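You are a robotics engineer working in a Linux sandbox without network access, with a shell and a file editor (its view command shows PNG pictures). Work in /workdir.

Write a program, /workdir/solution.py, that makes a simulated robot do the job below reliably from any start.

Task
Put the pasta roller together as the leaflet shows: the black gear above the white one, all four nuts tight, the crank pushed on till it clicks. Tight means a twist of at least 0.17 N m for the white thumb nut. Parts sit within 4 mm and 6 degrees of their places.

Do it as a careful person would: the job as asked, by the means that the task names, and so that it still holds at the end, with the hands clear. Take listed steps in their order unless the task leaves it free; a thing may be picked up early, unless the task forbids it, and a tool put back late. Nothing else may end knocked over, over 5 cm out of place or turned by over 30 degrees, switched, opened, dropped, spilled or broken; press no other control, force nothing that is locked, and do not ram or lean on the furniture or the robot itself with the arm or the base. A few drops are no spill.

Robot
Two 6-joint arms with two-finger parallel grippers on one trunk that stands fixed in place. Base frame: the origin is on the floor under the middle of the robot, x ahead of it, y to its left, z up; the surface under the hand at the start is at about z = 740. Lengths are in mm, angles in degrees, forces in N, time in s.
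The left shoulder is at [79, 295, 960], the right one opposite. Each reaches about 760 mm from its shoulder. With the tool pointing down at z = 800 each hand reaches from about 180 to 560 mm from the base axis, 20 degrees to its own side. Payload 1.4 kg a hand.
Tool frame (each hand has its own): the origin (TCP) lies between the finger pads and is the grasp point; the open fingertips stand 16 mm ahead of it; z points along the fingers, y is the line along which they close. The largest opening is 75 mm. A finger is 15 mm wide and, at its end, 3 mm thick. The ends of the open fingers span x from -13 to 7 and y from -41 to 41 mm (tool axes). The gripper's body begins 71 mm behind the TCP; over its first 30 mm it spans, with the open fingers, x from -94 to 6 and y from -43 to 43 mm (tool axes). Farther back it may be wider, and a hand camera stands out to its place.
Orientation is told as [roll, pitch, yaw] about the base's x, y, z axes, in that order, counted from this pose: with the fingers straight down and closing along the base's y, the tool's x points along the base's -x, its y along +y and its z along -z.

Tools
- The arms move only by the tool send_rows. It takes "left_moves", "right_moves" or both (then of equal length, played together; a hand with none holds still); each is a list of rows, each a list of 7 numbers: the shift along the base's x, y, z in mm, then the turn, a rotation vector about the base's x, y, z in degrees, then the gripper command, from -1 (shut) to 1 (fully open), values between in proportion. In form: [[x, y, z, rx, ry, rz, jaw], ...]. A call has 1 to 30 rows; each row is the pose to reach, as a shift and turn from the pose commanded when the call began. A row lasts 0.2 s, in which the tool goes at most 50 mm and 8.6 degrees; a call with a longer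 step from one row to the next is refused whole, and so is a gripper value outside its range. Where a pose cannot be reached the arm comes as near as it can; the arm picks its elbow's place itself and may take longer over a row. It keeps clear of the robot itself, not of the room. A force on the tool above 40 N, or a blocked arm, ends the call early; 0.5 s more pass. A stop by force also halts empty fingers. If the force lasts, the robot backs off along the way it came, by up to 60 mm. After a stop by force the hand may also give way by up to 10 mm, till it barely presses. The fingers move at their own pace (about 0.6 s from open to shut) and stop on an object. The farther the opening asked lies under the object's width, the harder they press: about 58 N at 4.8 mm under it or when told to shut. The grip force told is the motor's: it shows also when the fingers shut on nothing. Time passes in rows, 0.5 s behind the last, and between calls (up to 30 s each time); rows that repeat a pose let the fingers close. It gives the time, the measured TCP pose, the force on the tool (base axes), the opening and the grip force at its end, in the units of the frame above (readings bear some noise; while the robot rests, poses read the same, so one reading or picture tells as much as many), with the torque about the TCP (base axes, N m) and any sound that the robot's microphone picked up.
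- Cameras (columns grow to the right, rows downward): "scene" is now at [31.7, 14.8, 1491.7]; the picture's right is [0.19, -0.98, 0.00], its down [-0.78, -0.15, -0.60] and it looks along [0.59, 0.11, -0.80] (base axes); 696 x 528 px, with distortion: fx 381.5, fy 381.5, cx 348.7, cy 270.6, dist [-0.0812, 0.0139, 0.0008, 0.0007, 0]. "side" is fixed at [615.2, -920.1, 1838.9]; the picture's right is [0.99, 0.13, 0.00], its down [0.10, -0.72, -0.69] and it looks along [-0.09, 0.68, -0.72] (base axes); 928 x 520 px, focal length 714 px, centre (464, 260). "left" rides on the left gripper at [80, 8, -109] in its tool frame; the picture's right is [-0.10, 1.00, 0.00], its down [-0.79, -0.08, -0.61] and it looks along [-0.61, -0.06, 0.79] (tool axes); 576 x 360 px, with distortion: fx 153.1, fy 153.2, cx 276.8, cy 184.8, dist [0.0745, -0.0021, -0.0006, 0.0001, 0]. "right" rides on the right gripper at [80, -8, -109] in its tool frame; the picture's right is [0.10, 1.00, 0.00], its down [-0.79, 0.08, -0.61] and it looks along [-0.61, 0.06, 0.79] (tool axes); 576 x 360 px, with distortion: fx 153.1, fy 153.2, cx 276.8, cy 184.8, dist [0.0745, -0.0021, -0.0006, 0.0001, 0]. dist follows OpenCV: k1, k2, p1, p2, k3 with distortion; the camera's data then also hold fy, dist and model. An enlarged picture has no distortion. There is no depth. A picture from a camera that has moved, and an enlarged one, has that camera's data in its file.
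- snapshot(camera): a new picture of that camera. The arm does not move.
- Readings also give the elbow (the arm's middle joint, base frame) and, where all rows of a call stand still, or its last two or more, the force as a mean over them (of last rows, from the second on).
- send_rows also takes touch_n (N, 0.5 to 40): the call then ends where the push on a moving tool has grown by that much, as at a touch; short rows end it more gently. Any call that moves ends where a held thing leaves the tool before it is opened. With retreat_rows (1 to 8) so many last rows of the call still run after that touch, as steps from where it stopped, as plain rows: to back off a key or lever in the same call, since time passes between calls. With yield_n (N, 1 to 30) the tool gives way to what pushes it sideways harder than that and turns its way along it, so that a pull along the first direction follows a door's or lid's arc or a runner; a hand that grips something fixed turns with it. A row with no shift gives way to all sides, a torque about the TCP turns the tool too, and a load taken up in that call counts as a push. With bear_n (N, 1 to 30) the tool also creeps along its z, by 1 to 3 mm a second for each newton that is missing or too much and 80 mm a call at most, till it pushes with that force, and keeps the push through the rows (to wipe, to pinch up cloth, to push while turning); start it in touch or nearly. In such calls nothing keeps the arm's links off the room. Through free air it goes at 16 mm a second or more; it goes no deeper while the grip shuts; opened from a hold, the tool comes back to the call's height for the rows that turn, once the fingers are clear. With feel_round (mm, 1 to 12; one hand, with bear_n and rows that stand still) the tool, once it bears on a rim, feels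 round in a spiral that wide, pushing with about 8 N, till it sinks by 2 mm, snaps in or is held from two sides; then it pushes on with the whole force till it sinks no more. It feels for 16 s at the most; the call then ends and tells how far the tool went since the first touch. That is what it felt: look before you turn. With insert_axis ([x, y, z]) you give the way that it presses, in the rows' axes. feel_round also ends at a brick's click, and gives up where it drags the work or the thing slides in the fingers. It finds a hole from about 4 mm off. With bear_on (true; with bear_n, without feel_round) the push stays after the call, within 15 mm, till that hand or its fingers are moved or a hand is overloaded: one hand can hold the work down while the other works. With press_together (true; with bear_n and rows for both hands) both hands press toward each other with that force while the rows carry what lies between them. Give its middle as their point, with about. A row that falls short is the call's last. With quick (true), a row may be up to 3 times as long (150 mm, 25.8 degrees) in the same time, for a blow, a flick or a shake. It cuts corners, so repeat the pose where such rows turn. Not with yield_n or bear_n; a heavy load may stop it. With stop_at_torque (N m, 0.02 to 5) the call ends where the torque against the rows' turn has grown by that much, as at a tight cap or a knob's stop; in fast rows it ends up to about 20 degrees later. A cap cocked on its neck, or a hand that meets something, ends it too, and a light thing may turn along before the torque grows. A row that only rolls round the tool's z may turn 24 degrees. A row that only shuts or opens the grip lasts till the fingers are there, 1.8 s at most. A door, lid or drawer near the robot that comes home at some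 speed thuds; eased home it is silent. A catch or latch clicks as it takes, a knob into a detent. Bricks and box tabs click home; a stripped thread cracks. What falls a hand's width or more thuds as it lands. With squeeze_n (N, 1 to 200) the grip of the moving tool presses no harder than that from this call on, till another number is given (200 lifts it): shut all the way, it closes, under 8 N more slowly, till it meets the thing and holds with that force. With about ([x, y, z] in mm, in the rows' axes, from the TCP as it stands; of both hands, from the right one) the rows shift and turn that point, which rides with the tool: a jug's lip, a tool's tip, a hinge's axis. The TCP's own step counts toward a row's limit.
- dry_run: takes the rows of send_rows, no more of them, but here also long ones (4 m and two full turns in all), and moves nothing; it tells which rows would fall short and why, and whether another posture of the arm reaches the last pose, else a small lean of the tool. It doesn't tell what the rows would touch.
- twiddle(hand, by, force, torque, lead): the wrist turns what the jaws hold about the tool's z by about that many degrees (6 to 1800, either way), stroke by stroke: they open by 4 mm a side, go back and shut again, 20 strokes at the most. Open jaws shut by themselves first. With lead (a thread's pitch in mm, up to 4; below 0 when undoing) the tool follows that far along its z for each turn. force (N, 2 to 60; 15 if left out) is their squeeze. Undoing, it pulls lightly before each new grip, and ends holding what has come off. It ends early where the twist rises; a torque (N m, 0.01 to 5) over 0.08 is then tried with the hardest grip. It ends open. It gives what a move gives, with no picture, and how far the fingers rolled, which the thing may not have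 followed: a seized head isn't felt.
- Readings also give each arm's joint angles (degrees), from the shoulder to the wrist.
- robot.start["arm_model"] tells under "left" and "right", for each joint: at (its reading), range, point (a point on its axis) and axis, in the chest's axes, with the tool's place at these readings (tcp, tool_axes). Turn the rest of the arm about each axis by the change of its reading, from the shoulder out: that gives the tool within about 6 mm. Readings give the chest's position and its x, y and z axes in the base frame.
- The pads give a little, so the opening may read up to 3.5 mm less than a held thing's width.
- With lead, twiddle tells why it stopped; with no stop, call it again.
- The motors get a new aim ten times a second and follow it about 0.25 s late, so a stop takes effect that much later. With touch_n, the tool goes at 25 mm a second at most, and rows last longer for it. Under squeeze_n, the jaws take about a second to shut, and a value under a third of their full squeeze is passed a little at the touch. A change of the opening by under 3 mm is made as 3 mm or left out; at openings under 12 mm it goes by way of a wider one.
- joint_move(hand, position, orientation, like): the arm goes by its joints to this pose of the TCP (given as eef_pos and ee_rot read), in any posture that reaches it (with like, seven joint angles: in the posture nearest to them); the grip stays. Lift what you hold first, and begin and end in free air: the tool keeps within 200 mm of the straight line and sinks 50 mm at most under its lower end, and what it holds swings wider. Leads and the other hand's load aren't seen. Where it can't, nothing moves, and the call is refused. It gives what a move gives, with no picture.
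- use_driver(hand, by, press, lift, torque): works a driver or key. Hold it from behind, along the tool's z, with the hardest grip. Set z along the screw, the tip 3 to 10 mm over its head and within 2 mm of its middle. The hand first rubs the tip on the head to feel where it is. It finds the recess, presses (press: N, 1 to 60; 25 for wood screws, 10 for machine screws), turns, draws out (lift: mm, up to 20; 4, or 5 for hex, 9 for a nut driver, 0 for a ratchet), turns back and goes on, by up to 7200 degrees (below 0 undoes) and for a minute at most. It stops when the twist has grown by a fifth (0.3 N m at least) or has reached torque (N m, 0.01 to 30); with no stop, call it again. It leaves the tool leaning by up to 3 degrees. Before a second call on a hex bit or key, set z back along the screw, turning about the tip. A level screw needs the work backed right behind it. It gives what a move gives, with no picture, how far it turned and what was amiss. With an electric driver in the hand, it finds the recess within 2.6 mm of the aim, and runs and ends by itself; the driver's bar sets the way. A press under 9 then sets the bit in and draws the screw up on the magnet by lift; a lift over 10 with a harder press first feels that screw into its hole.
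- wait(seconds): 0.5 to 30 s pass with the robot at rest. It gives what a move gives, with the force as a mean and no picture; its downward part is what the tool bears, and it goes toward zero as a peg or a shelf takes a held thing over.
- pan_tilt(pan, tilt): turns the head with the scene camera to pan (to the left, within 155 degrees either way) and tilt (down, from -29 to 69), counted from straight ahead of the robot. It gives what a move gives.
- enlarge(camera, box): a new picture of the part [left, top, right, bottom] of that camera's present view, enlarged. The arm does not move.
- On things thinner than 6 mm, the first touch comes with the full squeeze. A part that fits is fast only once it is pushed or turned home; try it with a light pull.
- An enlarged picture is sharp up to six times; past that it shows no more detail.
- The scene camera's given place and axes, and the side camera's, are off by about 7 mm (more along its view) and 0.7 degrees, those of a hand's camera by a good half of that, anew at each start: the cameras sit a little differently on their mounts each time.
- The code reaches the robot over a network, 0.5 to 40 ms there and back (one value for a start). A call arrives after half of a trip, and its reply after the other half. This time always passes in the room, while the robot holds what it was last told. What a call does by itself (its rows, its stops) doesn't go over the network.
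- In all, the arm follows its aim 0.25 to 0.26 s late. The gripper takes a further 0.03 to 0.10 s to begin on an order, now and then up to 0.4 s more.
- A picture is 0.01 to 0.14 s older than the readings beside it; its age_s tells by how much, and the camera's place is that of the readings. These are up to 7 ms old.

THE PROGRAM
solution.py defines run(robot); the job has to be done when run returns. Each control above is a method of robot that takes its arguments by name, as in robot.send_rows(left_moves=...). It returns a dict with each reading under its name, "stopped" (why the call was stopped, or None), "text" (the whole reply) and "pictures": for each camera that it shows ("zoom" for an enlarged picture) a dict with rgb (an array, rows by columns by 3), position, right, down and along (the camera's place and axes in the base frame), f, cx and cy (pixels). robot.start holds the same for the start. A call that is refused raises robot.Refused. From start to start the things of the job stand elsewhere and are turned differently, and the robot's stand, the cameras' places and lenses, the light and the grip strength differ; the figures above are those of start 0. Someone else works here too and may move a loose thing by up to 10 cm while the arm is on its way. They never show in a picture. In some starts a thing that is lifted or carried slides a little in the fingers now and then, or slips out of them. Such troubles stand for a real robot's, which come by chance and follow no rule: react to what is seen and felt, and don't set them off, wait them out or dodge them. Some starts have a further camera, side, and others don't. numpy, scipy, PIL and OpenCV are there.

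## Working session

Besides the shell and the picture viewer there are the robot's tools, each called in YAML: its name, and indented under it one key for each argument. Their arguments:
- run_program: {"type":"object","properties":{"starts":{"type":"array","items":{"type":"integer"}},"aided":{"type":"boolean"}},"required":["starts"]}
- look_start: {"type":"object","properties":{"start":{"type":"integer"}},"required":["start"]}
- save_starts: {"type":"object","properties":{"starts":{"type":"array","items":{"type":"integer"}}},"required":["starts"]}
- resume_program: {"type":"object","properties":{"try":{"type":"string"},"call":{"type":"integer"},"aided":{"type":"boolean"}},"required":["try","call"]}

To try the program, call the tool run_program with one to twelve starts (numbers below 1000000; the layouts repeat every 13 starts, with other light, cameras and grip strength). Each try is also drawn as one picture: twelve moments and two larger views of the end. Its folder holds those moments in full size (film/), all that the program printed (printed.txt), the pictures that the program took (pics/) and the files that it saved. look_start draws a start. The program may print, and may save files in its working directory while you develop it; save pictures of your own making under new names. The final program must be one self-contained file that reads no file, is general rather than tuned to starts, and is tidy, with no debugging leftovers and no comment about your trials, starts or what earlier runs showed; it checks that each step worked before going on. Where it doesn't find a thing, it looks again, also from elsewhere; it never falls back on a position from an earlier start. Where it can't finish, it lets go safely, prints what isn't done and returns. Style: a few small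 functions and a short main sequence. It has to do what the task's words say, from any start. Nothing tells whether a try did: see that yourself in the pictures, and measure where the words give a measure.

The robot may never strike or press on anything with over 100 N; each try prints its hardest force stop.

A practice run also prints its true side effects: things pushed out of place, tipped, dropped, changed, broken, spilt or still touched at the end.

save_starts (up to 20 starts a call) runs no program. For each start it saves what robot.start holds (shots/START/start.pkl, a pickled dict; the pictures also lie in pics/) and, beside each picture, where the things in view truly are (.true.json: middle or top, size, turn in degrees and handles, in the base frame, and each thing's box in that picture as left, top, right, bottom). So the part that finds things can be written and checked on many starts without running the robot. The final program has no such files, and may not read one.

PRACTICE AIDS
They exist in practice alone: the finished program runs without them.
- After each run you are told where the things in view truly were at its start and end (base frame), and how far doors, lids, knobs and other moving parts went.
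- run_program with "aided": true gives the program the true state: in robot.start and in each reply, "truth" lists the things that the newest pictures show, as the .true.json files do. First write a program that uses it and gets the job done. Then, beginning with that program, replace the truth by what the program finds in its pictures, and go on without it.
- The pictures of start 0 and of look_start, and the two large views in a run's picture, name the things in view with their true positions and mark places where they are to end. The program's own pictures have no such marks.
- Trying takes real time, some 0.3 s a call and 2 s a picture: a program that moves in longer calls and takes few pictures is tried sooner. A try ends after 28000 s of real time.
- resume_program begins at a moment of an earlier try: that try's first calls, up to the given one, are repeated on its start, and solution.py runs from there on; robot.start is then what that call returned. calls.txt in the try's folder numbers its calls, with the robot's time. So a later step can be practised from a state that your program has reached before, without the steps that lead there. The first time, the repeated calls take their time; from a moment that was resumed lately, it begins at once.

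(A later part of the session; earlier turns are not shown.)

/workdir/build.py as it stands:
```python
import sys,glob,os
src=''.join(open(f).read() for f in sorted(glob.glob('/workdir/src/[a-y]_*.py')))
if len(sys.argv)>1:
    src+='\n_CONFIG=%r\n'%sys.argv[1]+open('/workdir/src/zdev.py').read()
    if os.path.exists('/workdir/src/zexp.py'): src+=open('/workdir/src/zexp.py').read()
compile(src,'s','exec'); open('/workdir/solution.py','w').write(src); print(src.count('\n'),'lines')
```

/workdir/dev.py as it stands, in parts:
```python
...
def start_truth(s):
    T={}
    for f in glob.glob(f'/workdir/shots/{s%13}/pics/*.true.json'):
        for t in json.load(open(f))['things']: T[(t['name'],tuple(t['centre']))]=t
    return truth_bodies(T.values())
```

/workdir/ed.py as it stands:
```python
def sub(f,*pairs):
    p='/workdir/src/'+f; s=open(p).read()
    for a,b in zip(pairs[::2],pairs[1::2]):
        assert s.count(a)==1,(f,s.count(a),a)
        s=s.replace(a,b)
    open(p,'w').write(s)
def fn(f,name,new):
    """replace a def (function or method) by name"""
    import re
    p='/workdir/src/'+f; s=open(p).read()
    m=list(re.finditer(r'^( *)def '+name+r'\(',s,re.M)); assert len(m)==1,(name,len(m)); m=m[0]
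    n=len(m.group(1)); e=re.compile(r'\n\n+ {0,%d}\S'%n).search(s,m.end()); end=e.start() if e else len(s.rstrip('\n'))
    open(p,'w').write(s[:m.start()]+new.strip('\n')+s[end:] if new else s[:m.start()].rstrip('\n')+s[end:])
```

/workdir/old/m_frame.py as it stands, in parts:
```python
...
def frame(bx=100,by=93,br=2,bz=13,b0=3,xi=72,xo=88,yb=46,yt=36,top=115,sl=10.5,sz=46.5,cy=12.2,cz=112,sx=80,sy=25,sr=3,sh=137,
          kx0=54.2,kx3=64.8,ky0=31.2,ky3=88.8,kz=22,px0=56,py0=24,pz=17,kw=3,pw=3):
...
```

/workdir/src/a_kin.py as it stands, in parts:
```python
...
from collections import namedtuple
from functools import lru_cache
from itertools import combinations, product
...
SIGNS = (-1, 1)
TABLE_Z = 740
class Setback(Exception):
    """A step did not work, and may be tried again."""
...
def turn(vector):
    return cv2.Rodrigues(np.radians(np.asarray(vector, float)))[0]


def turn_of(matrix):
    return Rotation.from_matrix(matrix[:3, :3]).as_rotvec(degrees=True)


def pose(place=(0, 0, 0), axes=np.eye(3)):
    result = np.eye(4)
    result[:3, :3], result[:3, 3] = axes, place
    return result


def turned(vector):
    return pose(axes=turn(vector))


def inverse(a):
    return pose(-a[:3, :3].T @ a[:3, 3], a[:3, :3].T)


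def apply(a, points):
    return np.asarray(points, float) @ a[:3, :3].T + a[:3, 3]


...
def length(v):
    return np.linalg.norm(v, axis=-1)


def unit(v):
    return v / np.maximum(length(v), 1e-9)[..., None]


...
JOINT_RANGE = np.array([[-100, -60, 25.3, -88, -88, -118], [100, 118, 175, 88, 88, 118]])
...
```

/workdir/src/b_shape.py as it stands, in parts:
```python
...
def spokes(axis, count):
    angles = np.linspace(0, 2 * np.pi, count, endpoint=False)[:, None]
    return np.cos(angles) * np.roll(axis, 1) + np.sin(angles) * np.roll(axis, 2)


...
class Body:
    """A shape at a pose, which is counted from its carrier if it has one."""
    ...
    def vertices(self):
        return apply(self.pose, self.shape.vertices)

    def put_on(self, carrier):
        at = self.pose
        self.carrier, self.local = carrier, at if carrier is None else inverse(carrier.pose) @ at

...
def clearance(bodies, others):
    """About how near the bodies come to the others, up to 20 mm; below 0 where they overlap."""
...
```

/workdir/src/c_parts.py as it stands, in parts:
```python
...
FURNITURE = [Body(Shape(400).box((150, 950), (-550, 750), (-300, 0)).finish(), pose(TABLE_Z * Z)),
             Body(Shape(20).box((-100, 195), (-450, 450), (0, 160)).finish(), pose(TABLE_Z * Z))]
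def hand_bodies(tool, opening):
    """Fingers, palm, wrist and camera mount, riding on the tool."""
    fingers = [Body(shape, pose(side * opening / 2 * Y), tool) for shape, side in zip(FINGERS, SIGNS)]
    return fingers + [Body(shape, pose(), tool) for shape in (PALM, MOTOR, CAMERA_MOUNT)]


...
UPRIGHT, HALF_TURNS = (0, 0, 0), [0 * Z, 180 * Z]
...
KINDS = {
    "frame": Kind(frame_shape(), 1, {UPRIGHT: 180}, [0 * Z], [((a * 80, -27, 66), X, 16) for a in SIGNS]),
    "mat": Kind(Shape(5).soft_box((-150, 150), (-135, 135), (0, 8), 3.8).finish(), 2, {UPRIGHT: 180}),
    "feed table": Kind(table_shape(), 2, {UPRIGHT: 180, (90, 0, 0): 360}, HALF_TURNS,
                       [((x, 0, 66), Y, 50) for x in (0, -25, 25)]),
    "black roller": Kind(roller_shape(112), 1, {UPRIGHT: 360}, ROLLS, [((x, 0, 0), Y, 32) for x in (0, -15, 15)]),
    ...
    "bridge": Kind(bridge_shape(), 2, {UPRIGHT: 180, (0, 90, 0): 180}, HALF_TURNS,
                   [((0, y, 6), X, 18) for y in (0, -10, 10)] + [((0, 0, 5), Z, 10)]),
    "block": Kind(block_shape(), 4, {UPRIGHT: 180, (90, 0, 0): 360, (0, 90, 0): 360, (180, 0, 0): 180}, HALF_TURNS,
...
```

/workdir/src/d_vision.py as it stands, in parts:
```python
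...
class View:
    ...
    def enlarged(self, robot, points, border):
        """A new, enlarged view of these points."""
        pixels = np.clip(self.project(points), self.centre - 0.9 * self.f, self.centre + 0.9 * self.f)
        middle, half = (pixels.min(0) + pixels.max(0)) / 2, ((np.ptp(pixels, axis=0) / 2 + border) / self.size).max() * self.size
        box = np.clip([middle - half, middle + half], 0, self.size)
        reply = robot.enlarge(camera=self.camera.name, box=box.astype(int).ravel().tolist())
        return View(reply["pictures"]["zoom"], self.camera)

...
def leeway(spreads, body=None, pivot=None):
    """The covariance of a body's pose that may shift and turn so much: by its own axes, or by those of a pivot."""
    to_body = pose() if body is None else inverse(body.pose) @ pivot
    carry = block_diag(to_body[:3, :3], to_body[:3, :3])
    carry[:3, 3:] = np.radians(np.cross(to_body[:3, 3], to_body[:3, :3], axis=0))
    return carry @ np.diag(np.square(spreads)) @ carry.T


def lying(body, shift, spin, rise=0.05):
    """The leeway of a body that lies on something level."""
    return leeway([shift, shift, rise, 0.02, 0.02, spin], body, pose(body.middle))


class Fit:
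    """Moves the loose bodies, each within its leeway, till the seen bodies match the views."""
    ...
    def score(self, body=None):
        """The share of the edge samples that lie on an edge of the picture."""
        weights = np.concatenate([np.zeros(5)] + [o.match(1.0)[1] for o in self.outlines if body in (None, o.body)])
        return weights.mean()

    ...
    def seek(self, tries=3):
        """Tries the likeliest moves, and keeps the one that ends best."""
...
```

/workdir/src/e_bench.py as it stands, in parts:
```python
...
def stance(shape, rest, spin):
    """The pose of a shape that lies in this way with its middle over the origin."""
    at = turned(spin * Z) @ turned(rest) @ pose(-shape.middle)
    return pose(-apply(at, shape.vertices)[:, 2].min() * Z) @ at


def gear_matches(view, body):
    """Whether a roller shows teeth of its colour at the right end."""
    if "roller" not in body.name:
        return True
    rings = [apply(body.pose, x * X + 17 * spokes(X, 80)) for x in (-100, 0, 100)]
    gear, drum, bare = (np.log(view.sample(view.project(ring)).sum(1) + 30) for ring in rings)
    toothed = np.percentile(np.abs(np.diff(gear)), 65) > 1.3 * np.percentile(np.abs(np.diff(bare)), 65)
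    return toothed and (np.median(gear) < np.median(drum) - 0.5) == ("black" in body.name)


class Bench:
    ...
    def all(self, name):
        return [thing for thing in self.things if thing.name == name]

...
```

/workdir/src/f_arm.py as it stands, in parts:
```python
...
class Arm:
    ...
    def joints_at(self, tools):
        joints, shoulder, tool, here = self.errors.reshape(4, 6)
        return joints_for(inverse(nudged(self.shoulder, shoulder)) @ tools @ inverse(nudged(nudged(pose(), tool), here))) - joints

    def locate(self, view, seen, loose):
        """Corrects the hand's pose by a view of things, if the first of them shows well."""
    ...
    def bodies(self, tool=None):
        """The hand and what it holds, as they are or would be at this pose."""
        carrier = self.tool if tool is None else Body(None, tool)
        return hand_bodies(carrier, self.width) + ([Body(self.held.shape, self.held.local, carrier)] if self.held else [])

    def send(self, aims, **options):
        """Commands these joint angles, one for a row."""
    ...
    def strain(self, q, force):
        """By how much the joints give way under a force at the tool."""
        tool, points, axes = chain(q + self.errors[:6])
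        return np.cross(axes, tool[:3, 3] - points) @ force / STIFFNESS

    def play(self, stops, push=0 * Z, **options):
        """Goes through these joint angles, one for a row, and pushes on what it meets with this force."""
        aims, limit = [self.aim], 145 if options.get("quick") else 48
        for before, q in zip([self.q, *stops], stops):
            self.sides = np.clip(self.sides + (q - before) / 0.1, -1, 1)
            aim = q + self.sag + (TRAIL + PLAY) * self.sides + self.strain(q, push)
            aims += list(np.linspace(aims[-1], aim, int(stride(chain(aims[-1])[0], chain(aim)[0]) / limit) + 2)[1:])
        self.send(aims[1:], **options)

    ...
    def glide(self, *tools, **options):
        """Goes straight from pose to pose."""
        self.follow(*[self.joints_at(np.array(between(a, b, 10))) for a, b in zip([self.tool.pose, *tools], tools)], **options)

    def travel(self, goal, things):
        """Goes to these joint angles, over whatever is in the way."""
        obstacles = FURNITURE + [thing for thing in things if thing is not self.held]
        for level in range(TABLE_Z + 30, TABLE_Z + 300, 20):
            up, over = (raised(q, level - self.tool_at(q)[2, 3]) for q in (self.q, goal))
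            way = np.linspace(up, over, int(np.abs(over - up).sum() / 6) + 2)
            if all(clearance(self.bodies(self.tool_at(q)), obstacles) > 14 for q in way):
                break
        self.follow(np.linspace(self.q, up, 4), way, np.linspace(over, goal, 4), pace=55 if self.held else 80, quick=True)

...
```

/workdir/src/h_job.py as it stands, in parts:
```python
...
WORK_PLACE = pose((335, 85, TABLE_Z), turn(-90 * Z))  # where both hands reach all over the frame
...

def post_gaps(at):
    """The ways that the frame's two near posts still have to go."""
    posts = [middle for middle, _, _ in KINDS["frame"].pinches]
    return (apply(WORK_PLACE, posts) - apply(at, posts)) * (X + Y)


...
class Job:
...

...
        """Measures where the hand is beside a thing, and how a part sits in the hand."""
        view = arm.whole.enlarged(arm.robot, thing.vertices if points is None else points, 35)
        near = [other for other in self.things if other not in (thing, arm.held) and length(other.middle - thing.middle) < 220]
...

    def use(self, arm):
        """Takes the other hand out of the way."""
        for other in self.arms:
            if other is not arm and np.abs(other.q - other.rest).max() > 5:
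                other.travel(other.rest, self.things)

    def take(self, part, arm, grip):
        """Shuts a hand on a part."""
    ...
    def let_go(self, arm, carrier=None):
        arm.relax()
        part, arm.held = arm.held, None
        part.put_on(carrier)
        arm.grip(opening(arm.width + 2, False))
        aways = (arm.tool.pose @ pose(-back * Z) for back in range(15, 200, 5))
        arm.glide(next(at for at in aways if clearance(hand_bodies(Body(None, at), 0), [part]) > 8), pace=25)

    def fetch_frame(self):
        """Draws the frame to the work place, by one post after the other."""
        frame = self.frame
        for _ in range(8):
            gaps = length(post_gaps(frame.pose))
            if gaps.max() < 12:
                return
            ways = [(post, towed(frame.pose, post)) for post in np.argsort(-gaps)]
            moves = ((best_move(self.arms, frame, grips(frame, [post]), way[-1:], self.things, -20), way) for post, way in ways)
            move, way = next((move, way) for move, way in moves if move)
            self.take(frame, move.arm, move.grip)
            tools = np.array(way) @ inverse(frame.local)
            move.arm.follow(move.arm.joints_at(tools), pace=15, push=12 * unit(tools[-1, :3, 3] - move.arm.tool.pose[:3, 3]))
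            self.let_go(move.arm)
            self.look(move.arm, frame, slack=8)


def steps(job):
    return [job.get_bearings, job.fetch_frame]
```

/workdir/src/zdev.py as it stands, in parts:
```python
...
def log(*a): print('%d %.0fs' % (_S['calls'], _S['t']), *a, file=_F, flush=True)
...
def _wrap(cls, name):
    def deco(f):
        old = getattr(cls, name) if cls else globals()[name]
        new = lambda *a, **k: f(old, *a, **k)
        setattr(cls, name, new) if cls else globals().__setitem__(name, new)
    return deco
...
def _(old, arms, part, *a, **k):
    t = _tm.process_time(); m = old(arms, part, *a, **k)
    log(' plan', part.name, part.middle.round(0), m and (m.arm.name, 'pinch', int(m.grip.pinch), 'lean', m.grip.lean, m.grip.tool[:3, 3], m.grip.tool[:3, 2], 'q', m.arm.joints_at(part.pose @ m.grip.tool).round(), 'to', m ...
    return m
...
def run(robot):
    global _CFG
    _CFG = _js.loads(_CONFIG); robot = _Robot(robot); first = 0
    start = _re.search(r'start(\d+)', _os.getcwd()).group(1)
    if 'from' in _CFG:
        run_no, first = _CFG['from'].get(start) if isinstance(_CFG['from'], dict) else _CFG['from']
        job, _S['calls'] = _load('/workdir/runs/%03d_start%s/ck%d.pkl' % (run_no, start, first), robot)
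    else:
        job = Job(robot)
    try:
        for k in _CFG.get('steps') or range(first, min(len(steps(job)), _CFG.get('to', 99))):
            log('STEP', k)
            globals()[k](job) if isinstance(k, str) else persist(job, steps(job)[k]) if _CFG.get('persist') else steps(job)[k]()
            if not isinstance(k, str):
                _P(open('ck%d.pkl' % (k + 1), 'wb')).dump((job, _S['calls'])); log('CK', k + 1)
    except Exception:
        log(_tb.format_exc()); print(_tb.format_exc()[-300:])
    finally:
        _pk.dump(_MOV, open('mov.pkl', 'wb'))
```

```bash
cd /workdir && cat > src/g_plan.py <<'E'


# ---------------------------------------------------------------- choosing how to take a part

TIP = 16  # how far the fingertips stand ahead of the grasp point
LEANS = range(-30, 31, 6)
Grip = namedtuple("Grip", "tool width cost")  # with the tool's pose in the part's axes
Move = namedtuple("Move", "part arm grip goal")


def tilt_of(tools):
    return np.degrees(np.arccos(np.clip(-tools[..., 2, 2], -1, 1)))


def opening(width, taking):
    return min(width + (16 if taking else 7), 75)


def grips(part, pinches, leans=(0,), most_tilt=52):
    """The ways to take a part from above, with the fingertips clear of what it lies on."""
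    floor, top, found = part.vertices[:, 2].min() + 1.5, part.vertices[:, 2].max() - 4, []
    for (rank, (middle, axis, width)), way, roll in product(enumerate(pinches), SIGNS, range(-174, 181, 6)):
        ahead = turn(roll * axis) @ unit(np.cross(axis, np.cross(axis, Z + 1e-6 * X)))
        square = pose(middle, np.c_[np.cross(way * axis, ahead), way * axis, ahead])
        for lean in leans if tilt_of(part.pose @ square) < most_tilt else ():
            tool = square @ turned(lean * X)
            at = part.pose @ tool
            spread, shut = (apply(at, list(product((-3, 7), (-half, half), [TIP])))[:, 2] for half in (width / 2 + 8, width / 2))
            least, most = max((spread.min() - floor) / at[2, 2], 0), (shut.max() - top) / at[2, 2]
            found += [Grip(tool @ pose(-back * Z), width, 0.5 * tilt_of(at) + rank + 2 * abs(lean) + 0.4 * back)
                      for back in np.arange(least, min(max(least, 12) + 0.1, most), 4) if tilt_of(at) < most_tilt]
    return found


def reach_cost(arm, tools):
    """How awkward these poses are for an arm; infinite where it can't reach them."""
    q = arm.joints_at(tools)
    spare = np.minimum(q - JOINT_RANGE[0], JOINT_RANGE[1] - q) - [0, 0, 7, 1, 1, 2]
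    cost = np.maximum(1 - spare / [10, 10, 25, 5, 10, 8], 0) @ [10, 10, 16, 8, 10, 8]
    return np.where(spare.min(-1) < 0, np.inf, cost)


def move_costs(arms, at, ways, goals, entry):
    """For each arm, goal and grip, how awkward it is to bring a part from this pose down into the goal."""
    tools = np.array([grip.tool for grip in ways])
    takes, puts = at @ tools, np.array(goals)[:, None] @ tools
    plain = [grip.cost for grip in ways] + 0.7 * tilt_of(puts)
    ends = np.array([takes, takes @ pose(-30 * Z)]), np.array([puts, pose((entry + 15) * Z) @ puts])
    return np.array([plain + sum(reach_cost(arm, end).max(0) for end in ends) for arm in arms])


def best_move(arms, part, ways, goals, things, entry=0):
    """The least awkward way to bring a part to one of the goals, with room for the hand; None if there is none."""
    if not (ways and goals):
        return None
    costs, best, least = move_costs(arms, part.pose, ways, goals, entry), None, np.inf
    others = FURNITURE + [thing for thing in things if thing is not part]

    @lru_cache(None)
    def room(k, goal=None):
        at = part.pose if goal is None else goals[goal]
        hand = hand_bodies(Body(None, at @ ways[k].tool), opening(ways[k].width, goal is None))
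        return min(clearance(hand, others), clearance(hand[2:], [Body(part.shape, at)]))

    for index in np.argsort(costs, axis=None)[:3000]:
        arm, goal, k = np.unravel_index(index, costs.shape)
        if costs.flat[index] >= least:
            break
        if room(k) > 0.8 and room(k, goal) > 0.8:
            cost = costs.flat[index] + 1.5 * max(5 - room(k), 5 - room(k, goal), 0)
            if cost < least:
                best, least = Move(part, arms[arm], ways[k], goals[goal]), cost
    return best


def direct_move(arms, part, goals, things, entry):
    """The way to take a part straight to its place, if there is one."""
    kind, screwed = KINDS[part.name], part.name == "nut"
    ways = grips(part, kind.pinches, most_tilt=3) if screwed else grips(part, kind.pinches, (-6, 0, 6))
    return best_move(arms, part, ways, goals, things, entry)


def handier_move(arms, part, goals, things, entry):
    """The way to set a part down on a free spot from where it can be taken straight to its place."""
    kind, others = KINDS[part.name], [thing for thing in things if thing is not part]
    ways = grips(part, kind.pinches, LEANS)
    for spot in sorted(SPOTS, key=lambda spot: length(spot - part.middle)):
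        stands = [Body(part.shape, pose(spot) @ stance(part.shape, UPRIGHT, spin), name=part.name) for spin in range(0, 360, 30)]
        stands = [stand for stand in stands if clearance([stand], others) > 15]
        while move := best_move(arms, part, ways, [stand.pose for stand in stands], things):
            stand, = (stand for stand in stands if stand.pose is move.goal)
            if direct_move(arms, stand, goals, others, entry):
                return move
            stands.remove(stand)
    return None


def rake_pose(arm, part):
    """The tool's pose with the fingertips behind a part, and the direction in which they stand from it."""
    outward = max([*part.pose[:3, :3].T, *-part.pose[:3, :3].T], key=lambda axis: axis[:2] @ (part.middle - arm.shoulder[:3, 3])[:2])
    sideways, depth, height = np.cross(Z, outward), np.ptp(part.vertices @ outward), np.ptp(part.vertices[:, 2])
    for tilt in range(10, 51, 4):
        axes = turn(-tilt * sideways) @ np.c_[-outward, sideways, -Z]
        tips = part.middle + (depth / 2 + height * np.tan(np.radians(tilt)) + 5) * outward + (1.5 - height / 2) * Z
        tool = pose(tips, axes) @ pose((-7, 0, -TIP))
        if reach_cost(arm, tool) < 8:
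            return tool, outward
    raise Setback(f"the {part.name} is out of reach")
E
cat > /tmp/e.py <<'E'
import sys; sys.path.insert(0,'/workdir')
from ed import *
sub('g_plan.py','LEANS = range(-30, 31, 6)\n','LEANS = range(-30, 31, 6)\nSPOTS = [np.array([x, y, TABLE_Z]) for x, y in [(310, -320), (310, -210), (290, -100), (320, 300), (320, 400), (310, 500)]]\n')
fn('h_job.py','look','''
    def look(self, arm, thing, points=None, slack=2):
        """Measures where the hand is beside a thing, and how a part sits in the hand."""
        view = arm.whole.enlarged(arm.robot, thing.vertices if points is None else points, 35)
        near = [other for other in self.things if other not in (thing, arm.held) and length(other.middle - thing.middle) < 200]
        if thing is not arm.held:
            arm.locate(view, [thing, *near], {thing: lying(thing, slack, 50 * slack / length(thing.shape.half))})
        if arm.held:
            loose = {arm.held: leeway([2.5, 0.5, 2.5, 1.5, 4, 1], arm.held, arm.tool.pose)}
            fit = Fit([view], [arm.held], loose, [thing, *near, *arm.bodies()[:3]]).seek()
            if fit.score() < 0.4:
                raise Setback(f"the {arm.held.name} does not show in the hand")
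''')
fn('h_job.py','take','''
    def take(self, move):
        """Shuts a hand on a part."""
        part, arm, grip, _ = move
        self.use(arm)
        hovers = (grip.tool @ pose(-back * Z) for back in range(25, 200, 5))
        hover = next(at for at in hovers if clearance(hand_bodies(Body(None, part.pose @ at), grip.width - 4), [part]) > 15)
        arm.jaw = opening(grip.width, True)
        arm.travel(arm.joints_at(part.pose @ hover), self.things)
        self.look(arm, part)
        arm.glide(part.pose @ hover @ pose(8 * Z), part.pose @ grip.tool, pace=20)
        arm.settle(part.pose @ grip.tool)
        arm.grip(0)
        if not grip.width - 4.5 < arm.width < grip.width + 5:
            raise Setback(f"the fingers missed the {part.name}")
        arm.held = part
        part.put_on(arm.tool)
        part.local[1, 3] += (inverse(grip.tool) - part.local)[1] @ grip.tool[:, 3]
''')
sub('h_job.py','grips(frame, [post])','grips(frame, [KINDS["frame"].pinches[post]])','self.take(frame, move.arm, move.grip)','self.take(move)',
'hand_bodies(Body(None, at), 0), [part]) > 8)','hand_bodies(Body(None, at), width - 4), [part]) > 8)','part, arm.held = arm.held, None','part, width, arm.held = arm.held, arm.width, None','opening(arm.width + 2, False)','opening(width + 1, False)')
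fn('h_job.py','steps','''
def steps(job):
    return [job.get_bearings, job.fetch_frame, *[partial(job.mount, seat) for seat in SEATS]]
''')
sub('h_job.py','''

def steps(job)''','''
    def set_down(self, move):
        self.take(move)
        part, arm, _, goal = move
        arm.travel(arm.joints_at(pose(18 * Z) @ goal @ inverse(part.local)), self.things)
        self.look(arm, part)
        arm.glide(pose(6 * Z) @ goal @ inverse(part.local), pace=15)
        arm.glide(pose(-1.5 * Z) @ goal @ inverse(part.local), pace=6, push=-2 * Z)
        self.let_go(arm)
        part.local = lain(part, TABLE_Z)

    def rake(self, part):
        """Draws a part nearer with the fingertips."""
        arm = min(self.arms, key=lambda arm: length(part.middle - arm.shoulder[:3, 3]))
        self.use(arm)
        tool, outward = rake_pose(arm, part)
        arm.jaw = min(0.55 * np.ptp(part.vertices @ tool[:3, 1]), 75)
        arm.travel(arm.joints_at(pose(25 * Z - 10 * outward) @ tool), self.things)
        self.look(arm, part)
        tool, outward = rake_pose(arm, part)
        others, pull = [thing for thing in self.things if thing is not part and thing.name != "mat"], 0 * Z
        while length((part.middle + pull - arm.shoulder[:3, 3])[:2]) > 505 and length(pull) < 130 \\
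                and clearance([Body(part.shape, pose(pull - 5 * outward) @ part.pose)], others) > 15:
            pull = pull - 5 * outward
        arm.glide(pose(18 * Z) @ tool, tool, pace=15)
        arm.settle(tool)
        arm.glide(pose(pull - 6 * outward - 2 * Z) @ tool, pose(pull + 18 * Z) @ tool, pace=15)
        part.local = pose(pull) @ part.local
        self.look(arm, part, slack=6)

    def choose(self, seat):
        """The way to bring a loose part to its seat. A part that lies awkwardly is first put handy."""
        goals = [self.frame.pose @ pose(seat.place) @ turned(twin) for twin in KINDS[seat.name].twins]
        for _ in range(3):
            parts = sorted((part for part in self.bench.all(seat.name) if not part.carrier), key=lambda part: part.middle[0])
            if move := direct_move(self.arms, parts[0], goals, self.things, seat.entry):
                return move
            if move := handier_move(self.arms, parts[0], goals, self.things, seat.entry):
                self.set_down(move)
            else:
                self.rake(parts[0])
        raise Setback(f"no way to take the {seat.name}")

    def mount(self, seat):
        move = self.choose(seat)
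        goal = Body(None, inverse(self.frame.pose) @ move.goal, self.frame)
        self.take(move)
        move.arm.travel(move.arm.joints_at(pose((seat.entry + 12) * Z) @ goal.pose @ inverse(move.part.local)), self.things)
        self.enter(move.arm, goal, seat.entry)
        self.press_home(move.arm, goal)
        self.let_go(move.arm, self.frame)

    def enter(self, arm, goal, entry):
        """Lowers the held part on the rim of its seat, and slides it across till it drops in."""
        part, drag = arm.held, 1.5
        for attempt in range(4):
            self.look(arm, self.frame, np.vstack([part.vertices, apply(pose(entry * Z) @ goal.pose, part.shape.vertices)]), 1)
            rim = pose(entry * Z) @ goal.pose @ inverse(part.local)
            if attempt == 0:
                arm.glide(pose(6 * Z) @ rim, pose(-2 * Z) @ rim, pace=5)
            for sweep in range(4):
                gap = (part.pose - goal.pose)[:3, 3] - entry * Z
                if gap[2] < -2:
                    return
                across = unit(0.2 * attempt * spokes(Z, 4)[sweep] - gap * (X + Y))
                arm.glide(pose(gap * (X + Y) + (length(gap[:2]) + 1.5) * across - Z) @ rim, pace=1.5, push=drag * across - 5 * Z)
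                drag = np.clip(drag + 0.25 * (1.5 - (part.pose - goal.pose)[:3, 3] @ across), 0, 7)
        raise Setback(f"the {part.name} does not go in")

    def press_home(self, arm, goal):
        part = arm.held
        home = goal.pose @ inverse(part.local)
        arm.glide(home, pace=12, push=-4 * Z)
        for force in (7, 10, 14):
            if (part.pose - goal.pose)[2, 3] < 1.2:
                return
            arm.play(arm.joints_at(np.array([pose(0.6 * force * spoke) @ home for spoke in [*spokes(Z, 7), 0 * Z]])), -force * Z)
            self.look(arm, self.frame, part.vertices, 1)
        raise Setback(f"the {part.name} does not go home")


def steps(job)''','''

def post_gaps''','''Seat = namedtuple("Seat", "name place entry")  # in the frame's axes, with the height from which the fit is close
SEATS = [Seat("tray", (0, 0, 13.6), 4.3),
         *[Seat("feed table", (0, y, 13.6), 8.5) for y in (60, -60)],
         *[Seat("block", (x, 0, 46.1), 69) for x in (-80, 80)], Seat("white roller", (0, 0, 73.1), 22),
         *[Seat("block", (x, 0, 80.1), 35) for x in (-80, 80)], Seat("black roller", (0, 0, 107.1), 22),
         *[Seat("bridge", (x, 0, 115), 22) for x in (-80, 80)]]


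def post_gaps''')
sub('a_kin.py','import lru_cache','import lru_cache, partial')
sub('e_bench.py','''

def gear_matches''','''

def lain(body, floor):
    """The pose of a body once it has come to lie flat on the floor."""
    up = max([*body.pose[:3, :3].T, *-body.pose[:3, :3].T], key=lambda axis: axis[2])
    at = pose(body.middle) @ turned(np.degrees(np.cross(up, Z))) @ pose(-body.middle) @ body.pose
    return pose((floor - apply(at, body.shape.vertices)[:, 2].min()) * Z) @ at


def gear_matches''')
sub('f_arm.py','''    def travel(''','''    def settle(self, tool, within=1.2):
        """Learns by how much the joints sag here, till the hand is at the height of this pose and about on it."""
        for _ in range(3):
            if length((tool - self.tool.pose)[:3, 3] * [0.5, 0.5, 1]) < within:
                return
            self.sag = np.clip(self.sag + 0.8 * (self.joints_at(tool) - self.q), -1.5, 1.5)
            self.send([self.aim + 0.8 * (self.joints_at(tool) - self.q)])

    def travel(''','''        for before, q in zip([self.q, *stops], stops):''','''        for k, (before, q) in enumerate(zip([self.q, *stops], stops)):''','self.strain(q, push)','self.strain(q, push)')
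sub('f_arm.py','for k, (before, q) in enumerate(zip([self.q, *stops], stops)):','for before, q in zip([self.q, *stops], stops):')
sub('zdev.py',"'pinch', int(m.grip.pinch), 'lean', m.grip.lean, ","m.grip.width, ")
E
python /tmp/e.py
cat >> src/zdev.py <<'E'
@_wrap(Arm, 'settle')
def _(old, s, T, *a):
    c = _S['calls']; old(s, T, *a)
    if _S['calls'] > c: log('  settle', _S['calls'] - c, (s.tool.pose - T)[:3, 3], 'sag', s.sag)
@_wrap(Job, 'enter')
def _(old, s, arm, goal, entry):
    _S['goal'] = goal, entry; old(s, arm, goal, entry)
@_wrap(Job, 'let_go')
def _(old, *a):
    _S['goal'] = None; old(*a)
def _gap(s):
    if _S.get('goal') and s.held:
        g, e = _S['goal']; fr = inverse(g.carrier.pose)[:3, :3]
        log('    GAP', fr @ (s.held.pose - g.pose)[:3, 3] - e * Z, fr @ turn_of(s.held.pose @ inverse(g.pose)))
@_wrap(Arm, 'play')
def _(old, s, *a, **k):
    old(s, *a, **k); _gap(s)
@_wrap(Job, 'look')
def _(old, s, arm, *a, **k):
    old(s, arm, *a, **k); _gap(arm)
E
python build.py '{"fits":0}'; cat > t_plan.py <<'E'
from dev import *
class FA(Arm):
    def __init__(s,name,side): s.name=name; s.shoulder=pose((60,300*side,960)); s.errors=np.zeros(24)
arms=[FA('left',1),FA('right',-1)]
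def show(m): return m and (m.arm.name,m.grip.width,m.grip.tool[:3,3].round(),m.grip.tool[:3,2],m.arm.joints_at(m.part.pose@m.grip.tool).round(),m.goal[:3,3].round(),m.arm.joints_at(m.goal@m.grip.tool).round())
for n in map(int,sys.argv[1:]):
    T=start_truth(n); F=[t for t in T if t.name=='frame'][0]; F.local=WORK_PLACE; print('start',n)
    for seat in SEATS+[Seat('nut',(x,y,125),12) for x in (-80,80) for y in (25,-25)]:
        goals=[F.pose@pose(seat.place)@turned(tw) for tw in KINDS[seat.name].twins]; t=time.time()
        p=min((x for x in T if x.name==seat.name and not x.carrier),key=lambda x:x.middle[0])
        for k in range(3):
            if m:=direct_move(arms,p,goals,T,seat.entry): print(' ',seat.name,*show(m),'%.1fs'%(time.time()-t)); p.local=m.goal; p.put_on(F); break
            if m:=handier_move(arms,p,goals,T,seat.entry): print('   stage',*show(m)); p.local=m.goal
            else:
                a=arms[int(p.middle[1]<0)]; tool,o=rake_pose(a,p); print('   rake',tilt_of(tool)); p.local=pose(-o*(length((p.middle-a.shoulder[:3,3])[:2])-505))@p.local
E
python t_plan.py 0 12
```

```text
1319 lines
start 0
  tray right 46 [25. -1. 25.] [-0.4   0.1  -0.91] [13. 74. 35. 59. 21. 72.] [335.  85. 754.] [ 52.  39. 100.  17.   9.  34.] 0.4s
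  feed table left 50 [-25.   0.  66.] [-0.1   0.1  -0.99] [  16.   68.   39.   66.    4. -105.] [395.  85. 754.] [-38.  37.  94.  48.   8. -52.] 0.3s
   stage left 50 [25.  0. 66.] [-0.19  0.41 -0.89] [   9.   70.   40.   44.    8. -101.] [310. 500. 740.] [ 21.  36. 105.  41.  27. -23.]
  feed table left 50 [-25.   0.  66.] [-0.  0. -1.] [ 37.  26. 115.  39.   0. -37.] [275.  85. 754.] [-47.  21. 119.  41.   0. -43.] 0.4s
  block right 23 [-1.  1. 34.] [ 0.1  -0.1  -0.99] [ 4. 52. 77. 58. -5. -6.] [335. 165. 786.] [ 65.  56.  61.  55.  -3. 116.] 0.2s
  block right 23 [ 0.  0. 34.] [ 0.  0. -1.] [ 11.  47.  84.  48.  -0. -13.] [335.   5. 786.] [ 44.  44.  80.  56.  -0. -44.] 0.1s
  white roller left 32 [-15.   0.   1.] [ 0.1   0.   -0.99] [  16.   40.  100.   42.   -6. -104.] [335.  85. 813.] [-39.  27. 110.  39.  -5. -50.] 0.2s
  block right 23 [-1.  1. 34.] [ 0.1  -0.1  -0.99] [ 20.  60.  61.  66.  -3. -22.] [335. 165. 820.] [ 65.  54.  56.  62.  -3. 116.] 0.1s
  block right 23 [ 0.  0. 30.] [ 0.  0. -1.] [ 26.  58.  65.  57.  -0. -28.] [335.   5. 820.] [ 44.  42.  76.  61.  -0. -44.] 0.1s
  black roller left 32 [0. 0. 0.] [-0.  0. -1.] [ 10.  52.  78.  50.   0. -98.] [335.  85. 847.] [-43.  29.  99.  52.   0. -47.] 0.1s
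   rake 18.000000000000007
   rake 14.0
   rake 14.0
   rake 14.0
   rake 14.0
   rake 14.0
   stage right 23.5 [ 0.  0. 22.] [ 0.  0. -1.] [ 1. 62. 59. 59. -0. -3.] [ 290. -100.  740.] [ 33.  27. 127.  26.  -0. -93.]
  nut left 23.5 [ 0.  0. 22.] [-0. -0. -1.] [-65.  60.  64.  55.  -0. -55.] [360. 165. 865.] [-28.  23.  98.  59.  -0. -32.] 2.8s
   stage right 23.5 [ 0. -0. 22.] [-0.  0. -1.] [14. 61. 61. 58. -0. 44.] [ 290. -100.  740.] [ 49.  29. 123.  28.  -0.  71.]
  nut left 23.5 [ 0.  0. 22.] [ 0.  0. -1.] [-65.  60.  64.  55.  -0. -55.] [310. 165. 865.] [-37.   7. 119.  54.  -0. -83.] 3.2s
  nut right 23.5 [ 0. -0. 18.] [-0.  0. -1.] [  13.   55.   74.   51.   -0. -105.] [360.   5. 865.] [ 42.  46.  63.  71.  -0. -42.] 0.1s
  nut right 23.5 [ 0. -0. 18.] [-0.  0. -1.] [  20.   60.   64.   56.   -0. -112.] [310.   5. 865.] [ 46.  36.  79.  65.  -0. -46.] 0.1s
start 12
   stage right 46 [36. -1. 25.] [-0.1   0.1  -0.99] [   9.   74.   35.   63.    5. -100.] [ 310. -210.  740.] [ 28.  38. 109.  42.   2.  32.]
  tray right 46 [-35.   0.  26.] [-0.  0. -1.] [ 21.  22. 134.  24.  -0.  39.] [335.  85. 754.] [55. 57. 66. 57. -0. 35.] 7.9s
  feed table left 50 [25.  0. 66.] [-0.5   0.1  -0.86] [13. 67. 39. 61. 28. 73.] [395.  85. 754.] [-22.  31. 103.  40. -30. -68.] 0.4s
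   stage left 50 [ 1. -2. 69.] [-0.37  0.41 -0.83] [   9.   76.   32.   43.   18. -107.] [310. 500. 740.] [ 20.  42. 100.  52.  31. -22.]
  feed table left 50 [-25.   0.  66.] [-0.  0. -1.] [ 37.  26. 115.  39.   0. -37.] [275.  85. 754.] [-47.  21. 119.  41.   0. -43.] 0.4s
  block right 23 [-1.  1. 34.] [ 0.1  -0.1  -0.99] [ 5. 52. 76. 58. -5. -6.] [335. 165. 786.] [ 65.  56.  61.  55.  -3. 116.] 0.2s
  block right 23 [ 0.  0. 34.] [ 0.  0. -1.] [ 11.  47.  84.  49.  -0. -12.] [335.   5. 786.] [ 44.  44.  80.  56.  -0. -44.] 0.1s
  white roller left 32 [-15.   0.   1.] [ 0.1   0.   -0.99] [  16.   43.   95.   44.   -6. -105.] [335.  85. 813.] [-39.  27. 110.  39.  -5. -50.] 0.2s
  block right 23 [-1.  1. 34.] [ 0.1  -0.1  -0.99] [ 21.  60.  61.  67.  -3. -22.] [335. 165. 820.] [ 65.  54.  56.  62.  -3. 116.] 0.1s
  block right 23 [ 0.  0. 30.] [ 0.  0. -1.] [ 27.  58.  64.  58.  -0. -28.] [335.   5. 820.] [ 44.  42.  76.  61.  -0. -44.] 0.1s
  black roller left 32 [0. 0. 0.] [-0.  0. -1.] [ 10.  55.  72.  53.   0. -99.] [335.  85. 847.] [-43.  29.  99.  52.   0. -47.] 0.1s
   rake 21.999999999999996
   rake 14.0
   rake 14.0
   rake 14.0
   rake 14.0
   rake 14.0
   stage right 23.5 [ 0. -0. 22.] [-0.  0. -1.] [ 5. 61. 60. 59. -0. 24.] [ 290. -100.  740.] [ 49.  29. 123.  28.  -0.  71.]
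  nut left 23.5 [ 0.  0. 22.] [-0. -0. -1.] [-65.  60.  64.  55.   0. -55.] [360. 165. 865.] [-28.  23.  98.  59.   0. -32.] 2.8s
   stage right 23.5 [ 0. -0. 22.] [-0.  0. -1.] [14. 61. 61. 58. -0. 45.] [ 290. -100.  740.] [ 33.  27. 127.  26.   0. -93.]
  nut left 23.5 [ 0.  0. 22.] [ 0.  0. -1.] [-65.  60.  64.  55.  -0. -55.] [310. 165. 865.] [-36.  11. 114.  55.  -0. -54.] 2.9s
  nut right 23.5 [ 0. -0. 18.] [-0.  0. -1.] [  13.   55.   73.   52.   -0. -104.] [360.   5. 865.] [ 42.  46.  63.  71.  -0. -42.] 0.1s
  nut right 23.5 [ 0. -0. 18.] [-0.  0. -1.] [  21.   60.   64.   56.   -0. -112.] [310.   5. 865.] [ 46.  36.  79.  65.  -0. -46.] 0.1s
```

```bash
cd /workdir && cat > /tmp/e.py <<'E'
import sys; sys.path.insert(0,'/workdir')
from ed import *
sub('c_parts.py','for y in (0, -10, 10)] + [((0, 0, 5), Z, 10)]','for y in (0, -13, 13, -18, 18)] + [((0, 0, 5), Z, 10)]')
sub('g_plan.py','16 if taking else 7','16 if taking else 6','''    kind, screwed = KINDS[part.name], part.name == "nut"
    ways = grips(part, kind.pinches, most_tilt=3) if screwed else grips(part, kind.pinches, (-6, 0, 6))
''','''    ways = grips(part, KINDS[part.name].pinches, most_tilt=3 if part.name == "nut" else 52)
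''')
sub('zdev.py',"_CFG.get('steps') or","_CFG.get('steps', {}).get(start) or",
"""            globals()[k](job) if isinstance(k, str) else persist(job, steps(job)[k]) if _CFG.get('persist') else steps(job)[k]()
""","""            try:
                globals()[k](job) if isinstance(k, str) else persist(job, steps(job)[k]) if _CFG.get('persist') else steps(job)[k]()
            except Setback:
                if not _CFG.get('skip'): raise
                for a in job.arms:
                    if a.held:
                        p = a.held; a.glide(pose(20 * Z) @ a.tool.pose); a.travel(np.array([70. * a.side, 30, 100, 50, 0, 0]), job.things); job.let_go(a); job.things.remove(p)
""")
E
python /tmp/e.py; python t_plan.py 6 | cut -c1-150; python build.py '{"fits":0,"skip":1,"steps":{"0":[0,1,2,3,4],"1":[0,1,5,6,7,11],"6":[0,1,6,9,2,3],"9":[0,1,11,12,3,6]}}'
```

```text
start 6
   stage right 46 [ 1. -1. 25.] [-0.1   0.1  -0.99] [  12.   71.   42.   60.    5. -102.] [ 310. -210.  740.] [ 33.  26. 130.  30.  -6.  86.]
  tray right 46 [-35.   0.  26.] [-0.  0. -1.] [ 22.  21. 136.  23.  -0.  98.] [335.  85. 754.] [55. 57. 66. 57. -0. 35.] 0.8s
  feed table left 50 [25.  0. 66.] [-0.41  0.   -0.91] [12. 67. 39. 70. 24. 79.] [395.  85. 754.] [-26.  28. 107.  34. -21. -62.] 0.3s
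   stage left 50 [26. -1. 70.] [-0.2   0.31 -0.93] [  6.  73.  33.  56.  10. -98.] [320. 400. 740.] [  7.  35. 104.  50.  19.  -8.]
  feed table left 50 [-25.   0.  66.] [-0.  0. -1.] [ 20.  19. 126.  36.   0. -20.] [275.  85. 754.] [-47.  21. 119.  41.   0. -43.] 0.3s
   stage right 23 [ 0.  0. 22.] [ 0.  0. -1.] [ 27.  55.  72.  53.  -0. -27.] [ 290. -100.  740.] [ 49.  29. 123.  28.  -0.  71.]
  block left 23 [ 0.  0. 30.] [ 0.  0. -1.] [-60.  65.  52.  63.  -0.   0.] [335. 165. 786.] [-23.  26. 111.  42.  -0.  23.] 0.7s
  block right 23 [ 0.  0. 34.] [ 0.  0. -1.] [ 19.  48.  82.  50.  -0. -19.] [335.   5. 786.] [ 44.  44.  80.  56.  -0. -44.] 0.1s
  white roller left 32 [-15.   0.   1.] [ 0.1   0.   -0.99] [  13.   37.  106.   39.   -6. -102.] [335.  85. 813.] [-39.  27. 110.  39.  -5. -50.] 0.1
  block right 23 [ 0.  2. 34.] [ 0.   -0.21 -0.98] [10. 58. 68. 66.  2. -9.] [335. 165. 820.] [ 67.  59.  48.  68. -11. 113.] 0.1s
  block right 23 [ 0.  0. 30.] [ 0.  0. -1.] [ 2. 44. 91. 45. -0. -2.] [335.   5. 820.] [ 44.  42.  76.  61.  -0. -44.] 0.1s
  black roller left 32 [0. 0. 0.] [-0.  0. -1.] [  7.  49.  85.  47.   0. -95.] [335.  85. 847.] [-43.  29.  99.  52.   0. -47.] 0.0s
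  bridge left 18 [  0. -21.  19.] [ 0.    0.21 -0.98] [ 2. 67. 48. 65. 12. 90.] [335. 165. 855.] [-27.   7. 121.  41.   5.  27.] 0.3s
   rake 34.00000000000001
  bridge left 18 [  0. -18.  18.] [ 0.  0. -1.] [ 6. 66. 52. 62. -0. 86.] [335.   5. 855.] [-44.  36.  81.  63.  -0.  44.] 0.3s
   stage right 23.5 [ 0.  0. 22.] [-0. -0. -1.] [30. 60. 63. 57. -0. 90.] [ 290. -100.  740.] [ 33.  27. 127.  26.   0. -93.]
  nut left 23.5 [ 0.  0. 22.] [-0. -0. -1.] [-60.  66.  52.  61.  -0.   0.] [360. 165. 865.] [-31.  20. 102.  57.   0. -59.] 0.6s
   stage right 23.5 [ 0. -0. 22.] [-0.  0. -1.] [23. 58. 66. 55. -0. 67.] [ 290. -100.  740.] [ 33.  27. 127.  26.   0. -93.]
  nut left 23.5 [ 0. -0. 22.] [-0.  0. -1.] [-60.  66.  52.  61.  -0.   0.] [310. 165. 865.] [-36.  11. 114.  55.   0. -54.] 1.9s
  nut right 23.5 [ 0.  0. 18.] [ 0.  0. -1.] [ 9. 62. 60. 58. -0. -9.] [360.   5. 865.] [ 42.  46.  63.  71.  -0. -42.] 0.1s
  nut right 23.5 [ 0.  0. 18.] [ 0.  0. -1.] [ 1. 60. 64. 56. -0. -1.] [310.   5. 865.] [ 46.  36.  79.  65.  -0. -46.] 0.1s
1324 lines
```

run_program:
  starts: [0,1,6,9]

```text
start 0: the program ran to its end; ended at 175 s after 111 calls; force stops 0; side effects: none; picture: runs/011_start0/film.png
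truly, at the start (base frame, mm): red roller frame middle [521.0, 111.0, 808.0], turned -108.0 degrees; white-geared roller middle [437.0, 423.0, 770.0], turned 2.0 degrees; feed table middle [581.0, 483.0, 785.0], turned -88.0 degrees; bridge plate middle [586.0, 348.0, 753.0], turned 2.0 degrees; black-geared roller middle [507.0, 417.0, 770.0], turned 2.0 degrees; feed table middle [669.0, 486.0, 785.0], turned -88.0 degrees; bridge plate middle [666.0, 351.0, 753.0], turned 2.0 degrees; brass bearing block middle [449.0, -86.0, 765.0], turned -92.0 degrees; brass bearing block middle [447.0, -152.0, 765.0], turned -92.0 degrees; brass bearing block middle [445.0, -218.0, 765.0], turned -92.0 degrees; brass bearing block middle [443.0, -284.0, 765.0], turned -92.0 degrees; flour tray middle [608.0, -129.0, 758.0], turned -92.0 degrees; white thumb nut middle [516.0, -88.0, 756.0], turned 88.0 degrees; white thumb nut middle [514.0, -154.0, 756.0], turned 88.0 degrees; white thumb nut middle [512.0, -220.0, 756.0], turned 88.0 degrees; white thumb nut middle [510.0, -286.0, 756.0], turned 88.0 degrees
truly, at the end (base frame, mm): red roller frame middle [447.0, 115.0, 808.0], turned -66.0 degrees; white-geared roller middle [437.0, 423.0, 770.0], turned 2.0 degrees; feed table middle [179.0, 658.0, 777.0], turned -110.0 degrees; bridge plate middle [586.0, 348.0, 753.0], turned 2.0 degrees; black-geared roller middle [507.0, 417.0, 770.0], turned 2.0 degrees; feed table middle [755.0, 489.0, 765.0], turned -94.0 degrees; bridge plate middle [666.0, 351.0, 753.0], turned 2.0 degrees; brass bearing block middle [449.0, -86.0, 765.0], turned -92.0 degrees; brass bearing block middle [447.0, -152.0, 765.0], turned -92.0 degrees; brass bearing block middle [445.0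, -218.0, 765.0], turned -92.0 degrees; brass bearing block middle [443.0, -284.0, 765.0], turned -92.0 degrees; flour tray middle [171.0, -647.0, 10.0], turned 117.0 degrees; white thumb nut middle [516.0, -88.0, 756.0], turned 88.0 degrees; white thumb nut middle [514.0, -154.0, 756.0], turned 88.0 degrees; white thumb nut middle [512.0, -220.0, 756.0], turned 88.0 degrees; white thumb nut middle [510.0, -286.0, 756.0], turned 88.0 degrees

start 1: the program ran to its end; ended at 150 s after 91 calls; force stops 0; side effects: pr block1 on the floor; picture: runs/011_start1/film.png
truly, at the start (base frame, mm): red roller frame middle [535.0, 151.0, 808.0], turned -74.0 degrees; white-geared roller middle [434.0, 436.0, 770.0], turned 0.0 degrees; feed table middle [580.0, 490.0, 785.0], turned -90.0 degrees; bridge plate middle [580.0, 355.0, 753.0], turned 0.0 degrees; black-geared roller middle [504.0, 426.0, 770.0], turned 0.0 degrees; feed table middle [668.0, 490.0, 785.0], turned -90.0 degrees; bridge plate middle [660.0, 355.0, 753.0], turned 0.0 degrees; brass bearing block middle [427.0, -78.0, 765.0], turned -86.0 degrees; brass bearing block middle [431.0, -144.0, 765.0], turned -86.0 degrees; brass bearing block middle [435.0, -210.0, 765.0], turned -86.0 degrees; brass bearing block middle [439.0, -275.0, 765.0], turned -86.0 degrees; flour tray middle [589.0, -107.0, 758.0], turned -86.0 degrees; white thumb nut middle [494.0, -74.0, 756.0], turned 94.0 degrees; white thumb nut middle [498.0, -140.0, 756.0], turned 94.0 degrees; white thumb nut middle [502.0, -205.0, 756.0], turned 94.0 degrees; white thumb nut middle [506.0, -271.0, 756.0], turned 94.0 degrees
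truly, at the end (base frame, mm): red roller frame middle [532.0, 151.0, 808.0], turned -72.0 degrees; white-geared roller middle [165.0, 627.0, 756.0], turned -17.0 degrees; feed table middle [580.0, 490.0, 785.0], turned -90.0 degrees; bridge plate middle [190.0, 616.0, 749.0], turned -41.0 degrees; black-geared roller middle [504.0, 426.0, 770.0], turned 0.0 degrees; feed table middle [668.0, 490.0, 785.0], turned -90.0 degrees; bridge plate middle [660.0, 355.0, 753.0], turned 0.0 degrees; brass bearing block middle [212.0, 589.0, 752.0], turned -18.0 degrees; brass bearing block middle [548.0, -1413.0, 12.0], turned -61.0 degrees; brass bearing block middle [435.0, -210.0, 765.0], turned -86.0 degrees; brass bearing block middle [439.0, -275.0, 765.0], turned -86.0 degrees; flour tray middle [589.0, -107.0, 758.0], turned -86.0 degrees; white thumb nut middle [494.0, -74.0, 756.0], turned 94.0 degrees; white thumb nut middle [498.0, -140.0, 756.0], turned 94.0 degrees; white thumb nut middle [502.0, -205.0, 756.0], turned 94.0 degrees; white thumb nut middle [506.0, -271.0, 756.0], turned 94.0 degrees

start 6: the program ran to its end; ended at 182 s after 110 calls; force stops 0; side effects: pr block0 on the floor; pr block1 on the floor; picture: runs/011_start6/film.png
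truly, at the start (base frame, mm): red roller frame middle [544.0, 92.0, 808.0], turned -102.0 degrees; white-geared roller middle [422.0, 403.0, 770.0], turned 2.0 degrees; feed table middle [567.0, 462.0, 785.0], turned -88.0 degrees; bridge plate middle [570.0, 327.0, 753.0], turned 2.0 degrees; black-geared roller middle [493.0, 396.0, 770.0], turned 2.0 degrees; feed table middle [654.0, 464.0, 785.0], turned -88.0 degrees; bridge plate middle [650.0, 329.0, 753.0], turned 2.0 degrees; brass bearing block middle [435.0, -91.0, 765.0], turned -90.0 degrees; brass bearing block middle [435.0, -157.0, 765.0], turned -90.0 degrees; brass bearing block middle [435.0, -223.0, 765.0], turned -90.0 degrees; brass bearing block middle [435.0, -289.0, 765.0], turned -90.0 degrees; flour tray middle [595.0, -130.0, 758.0], turned -90.0 degrees; white thumb nut middle [502.0, -91.0, 756.0], turned 90.0 degrees; white thumb nut middle [502.0, -157.0, 756.0], turned 90.0 degrees; white thumb nut middle [502.0, -223.0, 756.0], turned 90.0 degrees; white thumb nut middle [502.0, -289.0, 756.0], turned 90.0 degrees
truly, at the end (base frame, mm): red roller frame middle [495.0, 102.0, 808.0], turned -69.0 degrees; white-geared roller middle [422.0, 403.0, 770.0], turned 2.0 degrees; feed table middle [159.0, 606.0, 777.0], turned -105.0 degrees; bridge plate middle [570.0, 327.0, 753.0], turned 2.0 degrees; black-geared roller middle [493.0, 396.0, 770.0], turned 2.0 degrees; feed table middle [654.0, 464.0, 785.0], turned -88.0 degrees; bridge plate middle [650.0, 329.0, 753.0], turned 2.0 degrees; brass bearing block middle [32.0, -257.0, 17.0], turned 151.0 degrees; brass bearing block middle [126.0, -270.0, 14.0], turned -137.0 degrees; brass bearing block middle [435.0,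 -223.0, 765.0], turned -90.0 degrees; brass bearing block middle [435.0, -289.0, 765.0], turned -90.0 degrees; flour tray middle [200.0, -659.0, 10.0], turned -31.0 degrees; white thumb nut middle [502.0, -91.0, 756.0], turned 90.0 degrees; white thumb nut middle [502.0, -157.0, 756.0], turned 90.0 degrees; white thumb nut middle [502.0, -223.0, 756.0], turned 90.0 degrees; white thumb nut middle [502.0, -289.0, 756.0], turned 90.0 degrees

start 9: the program ran to its end; ended at 165 s after 100 calls; force stops 0; side effects: none; picture: runs/011_start9/film.png
truly, at the start (base frame, mm): red roller frame middle [529.0, 146.0, 808.0], turned -109.0 degrees; white-geared roller middle [430.0, 432.0, 770.0], turned 0.0 degrees; feed table middle [575.0, 487.0, 785.0], turned -90.0 degrees; bridge plate middle [576.0, 352.0, 753.0], turned 0.0 degrees; black-geared roller middle [500.0, 423.0, 770.0], turned 0.0 degrees; feed table middle [663.0, 488.0, 785.0], turned -90.0 degrees; bridge plate middle [656.0, 353.0, 753.0], turned 0.0 degrees; brass bearing block middle [425.0, -83.0, 765.0], turned -90.0 degrees; brass bearing block middle [425.0, -149.0, 765.0], turned -90.0 degrees; brass bearing block middle [424.0, -215.0, 765.0], turned -90.0 degrees; brass bearing block middle [424.0, -281.0, 765.0], turned -90.0 degrees; flour tray middle [585.0, -123.0, 758.0], turned -90.0 degrees; white thumb nut middle [492.0, -84.0, 756.0], turned 90.0 degrees; white thumb nut middle [492.0, -150.0, 756.0], turned 90.0 degrees; white thumb nut middle [491.0, -216.0, 756.0], turned 90.0 degrees; white thumb nut middle [491.0, -282.0, 756.0], turned 90.0 degrees
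truly, at the end (base frame, mm): red roller frame middle [473.0, 125.0, 808.0], turned -70.0 degrees; white-geared roller middle [430.0, 432.0, 770.0], turned 0.0 degrees; feed table middle [180.0, 606.0, 782.0], turned -91.0 degrees; bridge plate middle [173.0, 638.0, 745.0], turned -22.0 degrees; black-geared roller middle [500.0, 423.0, 770.0], turned 0.0 degrees; feed table middle [663.0, 488.0, 785.0], turned -90.0 degrees; bridge plate middle [162.0, 590.0, 753.0], turned 164.0 degrees; brass bearing block middle [-102.0, -172.0, 58.0], turned 83.0 degrees; brass bearing block middle [425.0, -149.0, 765.0], turned -90.0 degrees; brass bearing block middle [424.0, -215.0, 765.0], turned -90.0 degrees; brass bearing block middle [424.0, -281.0, 765.0], turned -90.0 degrees; flour tray middle [585.0, -123.0, 758.0], turned -90.0 degrees; white thumb nut middle [492.0, -84.0, 756.0], turned 90.0 degrees; white thumb nut middle [492.0, -150.0, 756.0], turned 90.0 degrees; white thumb nut middle [491.0, -216.0, 756.0], turned 90.0 degrees; white thumb nut middle [491.0, -282.0, 756.0], turned 90.0 degrees
```

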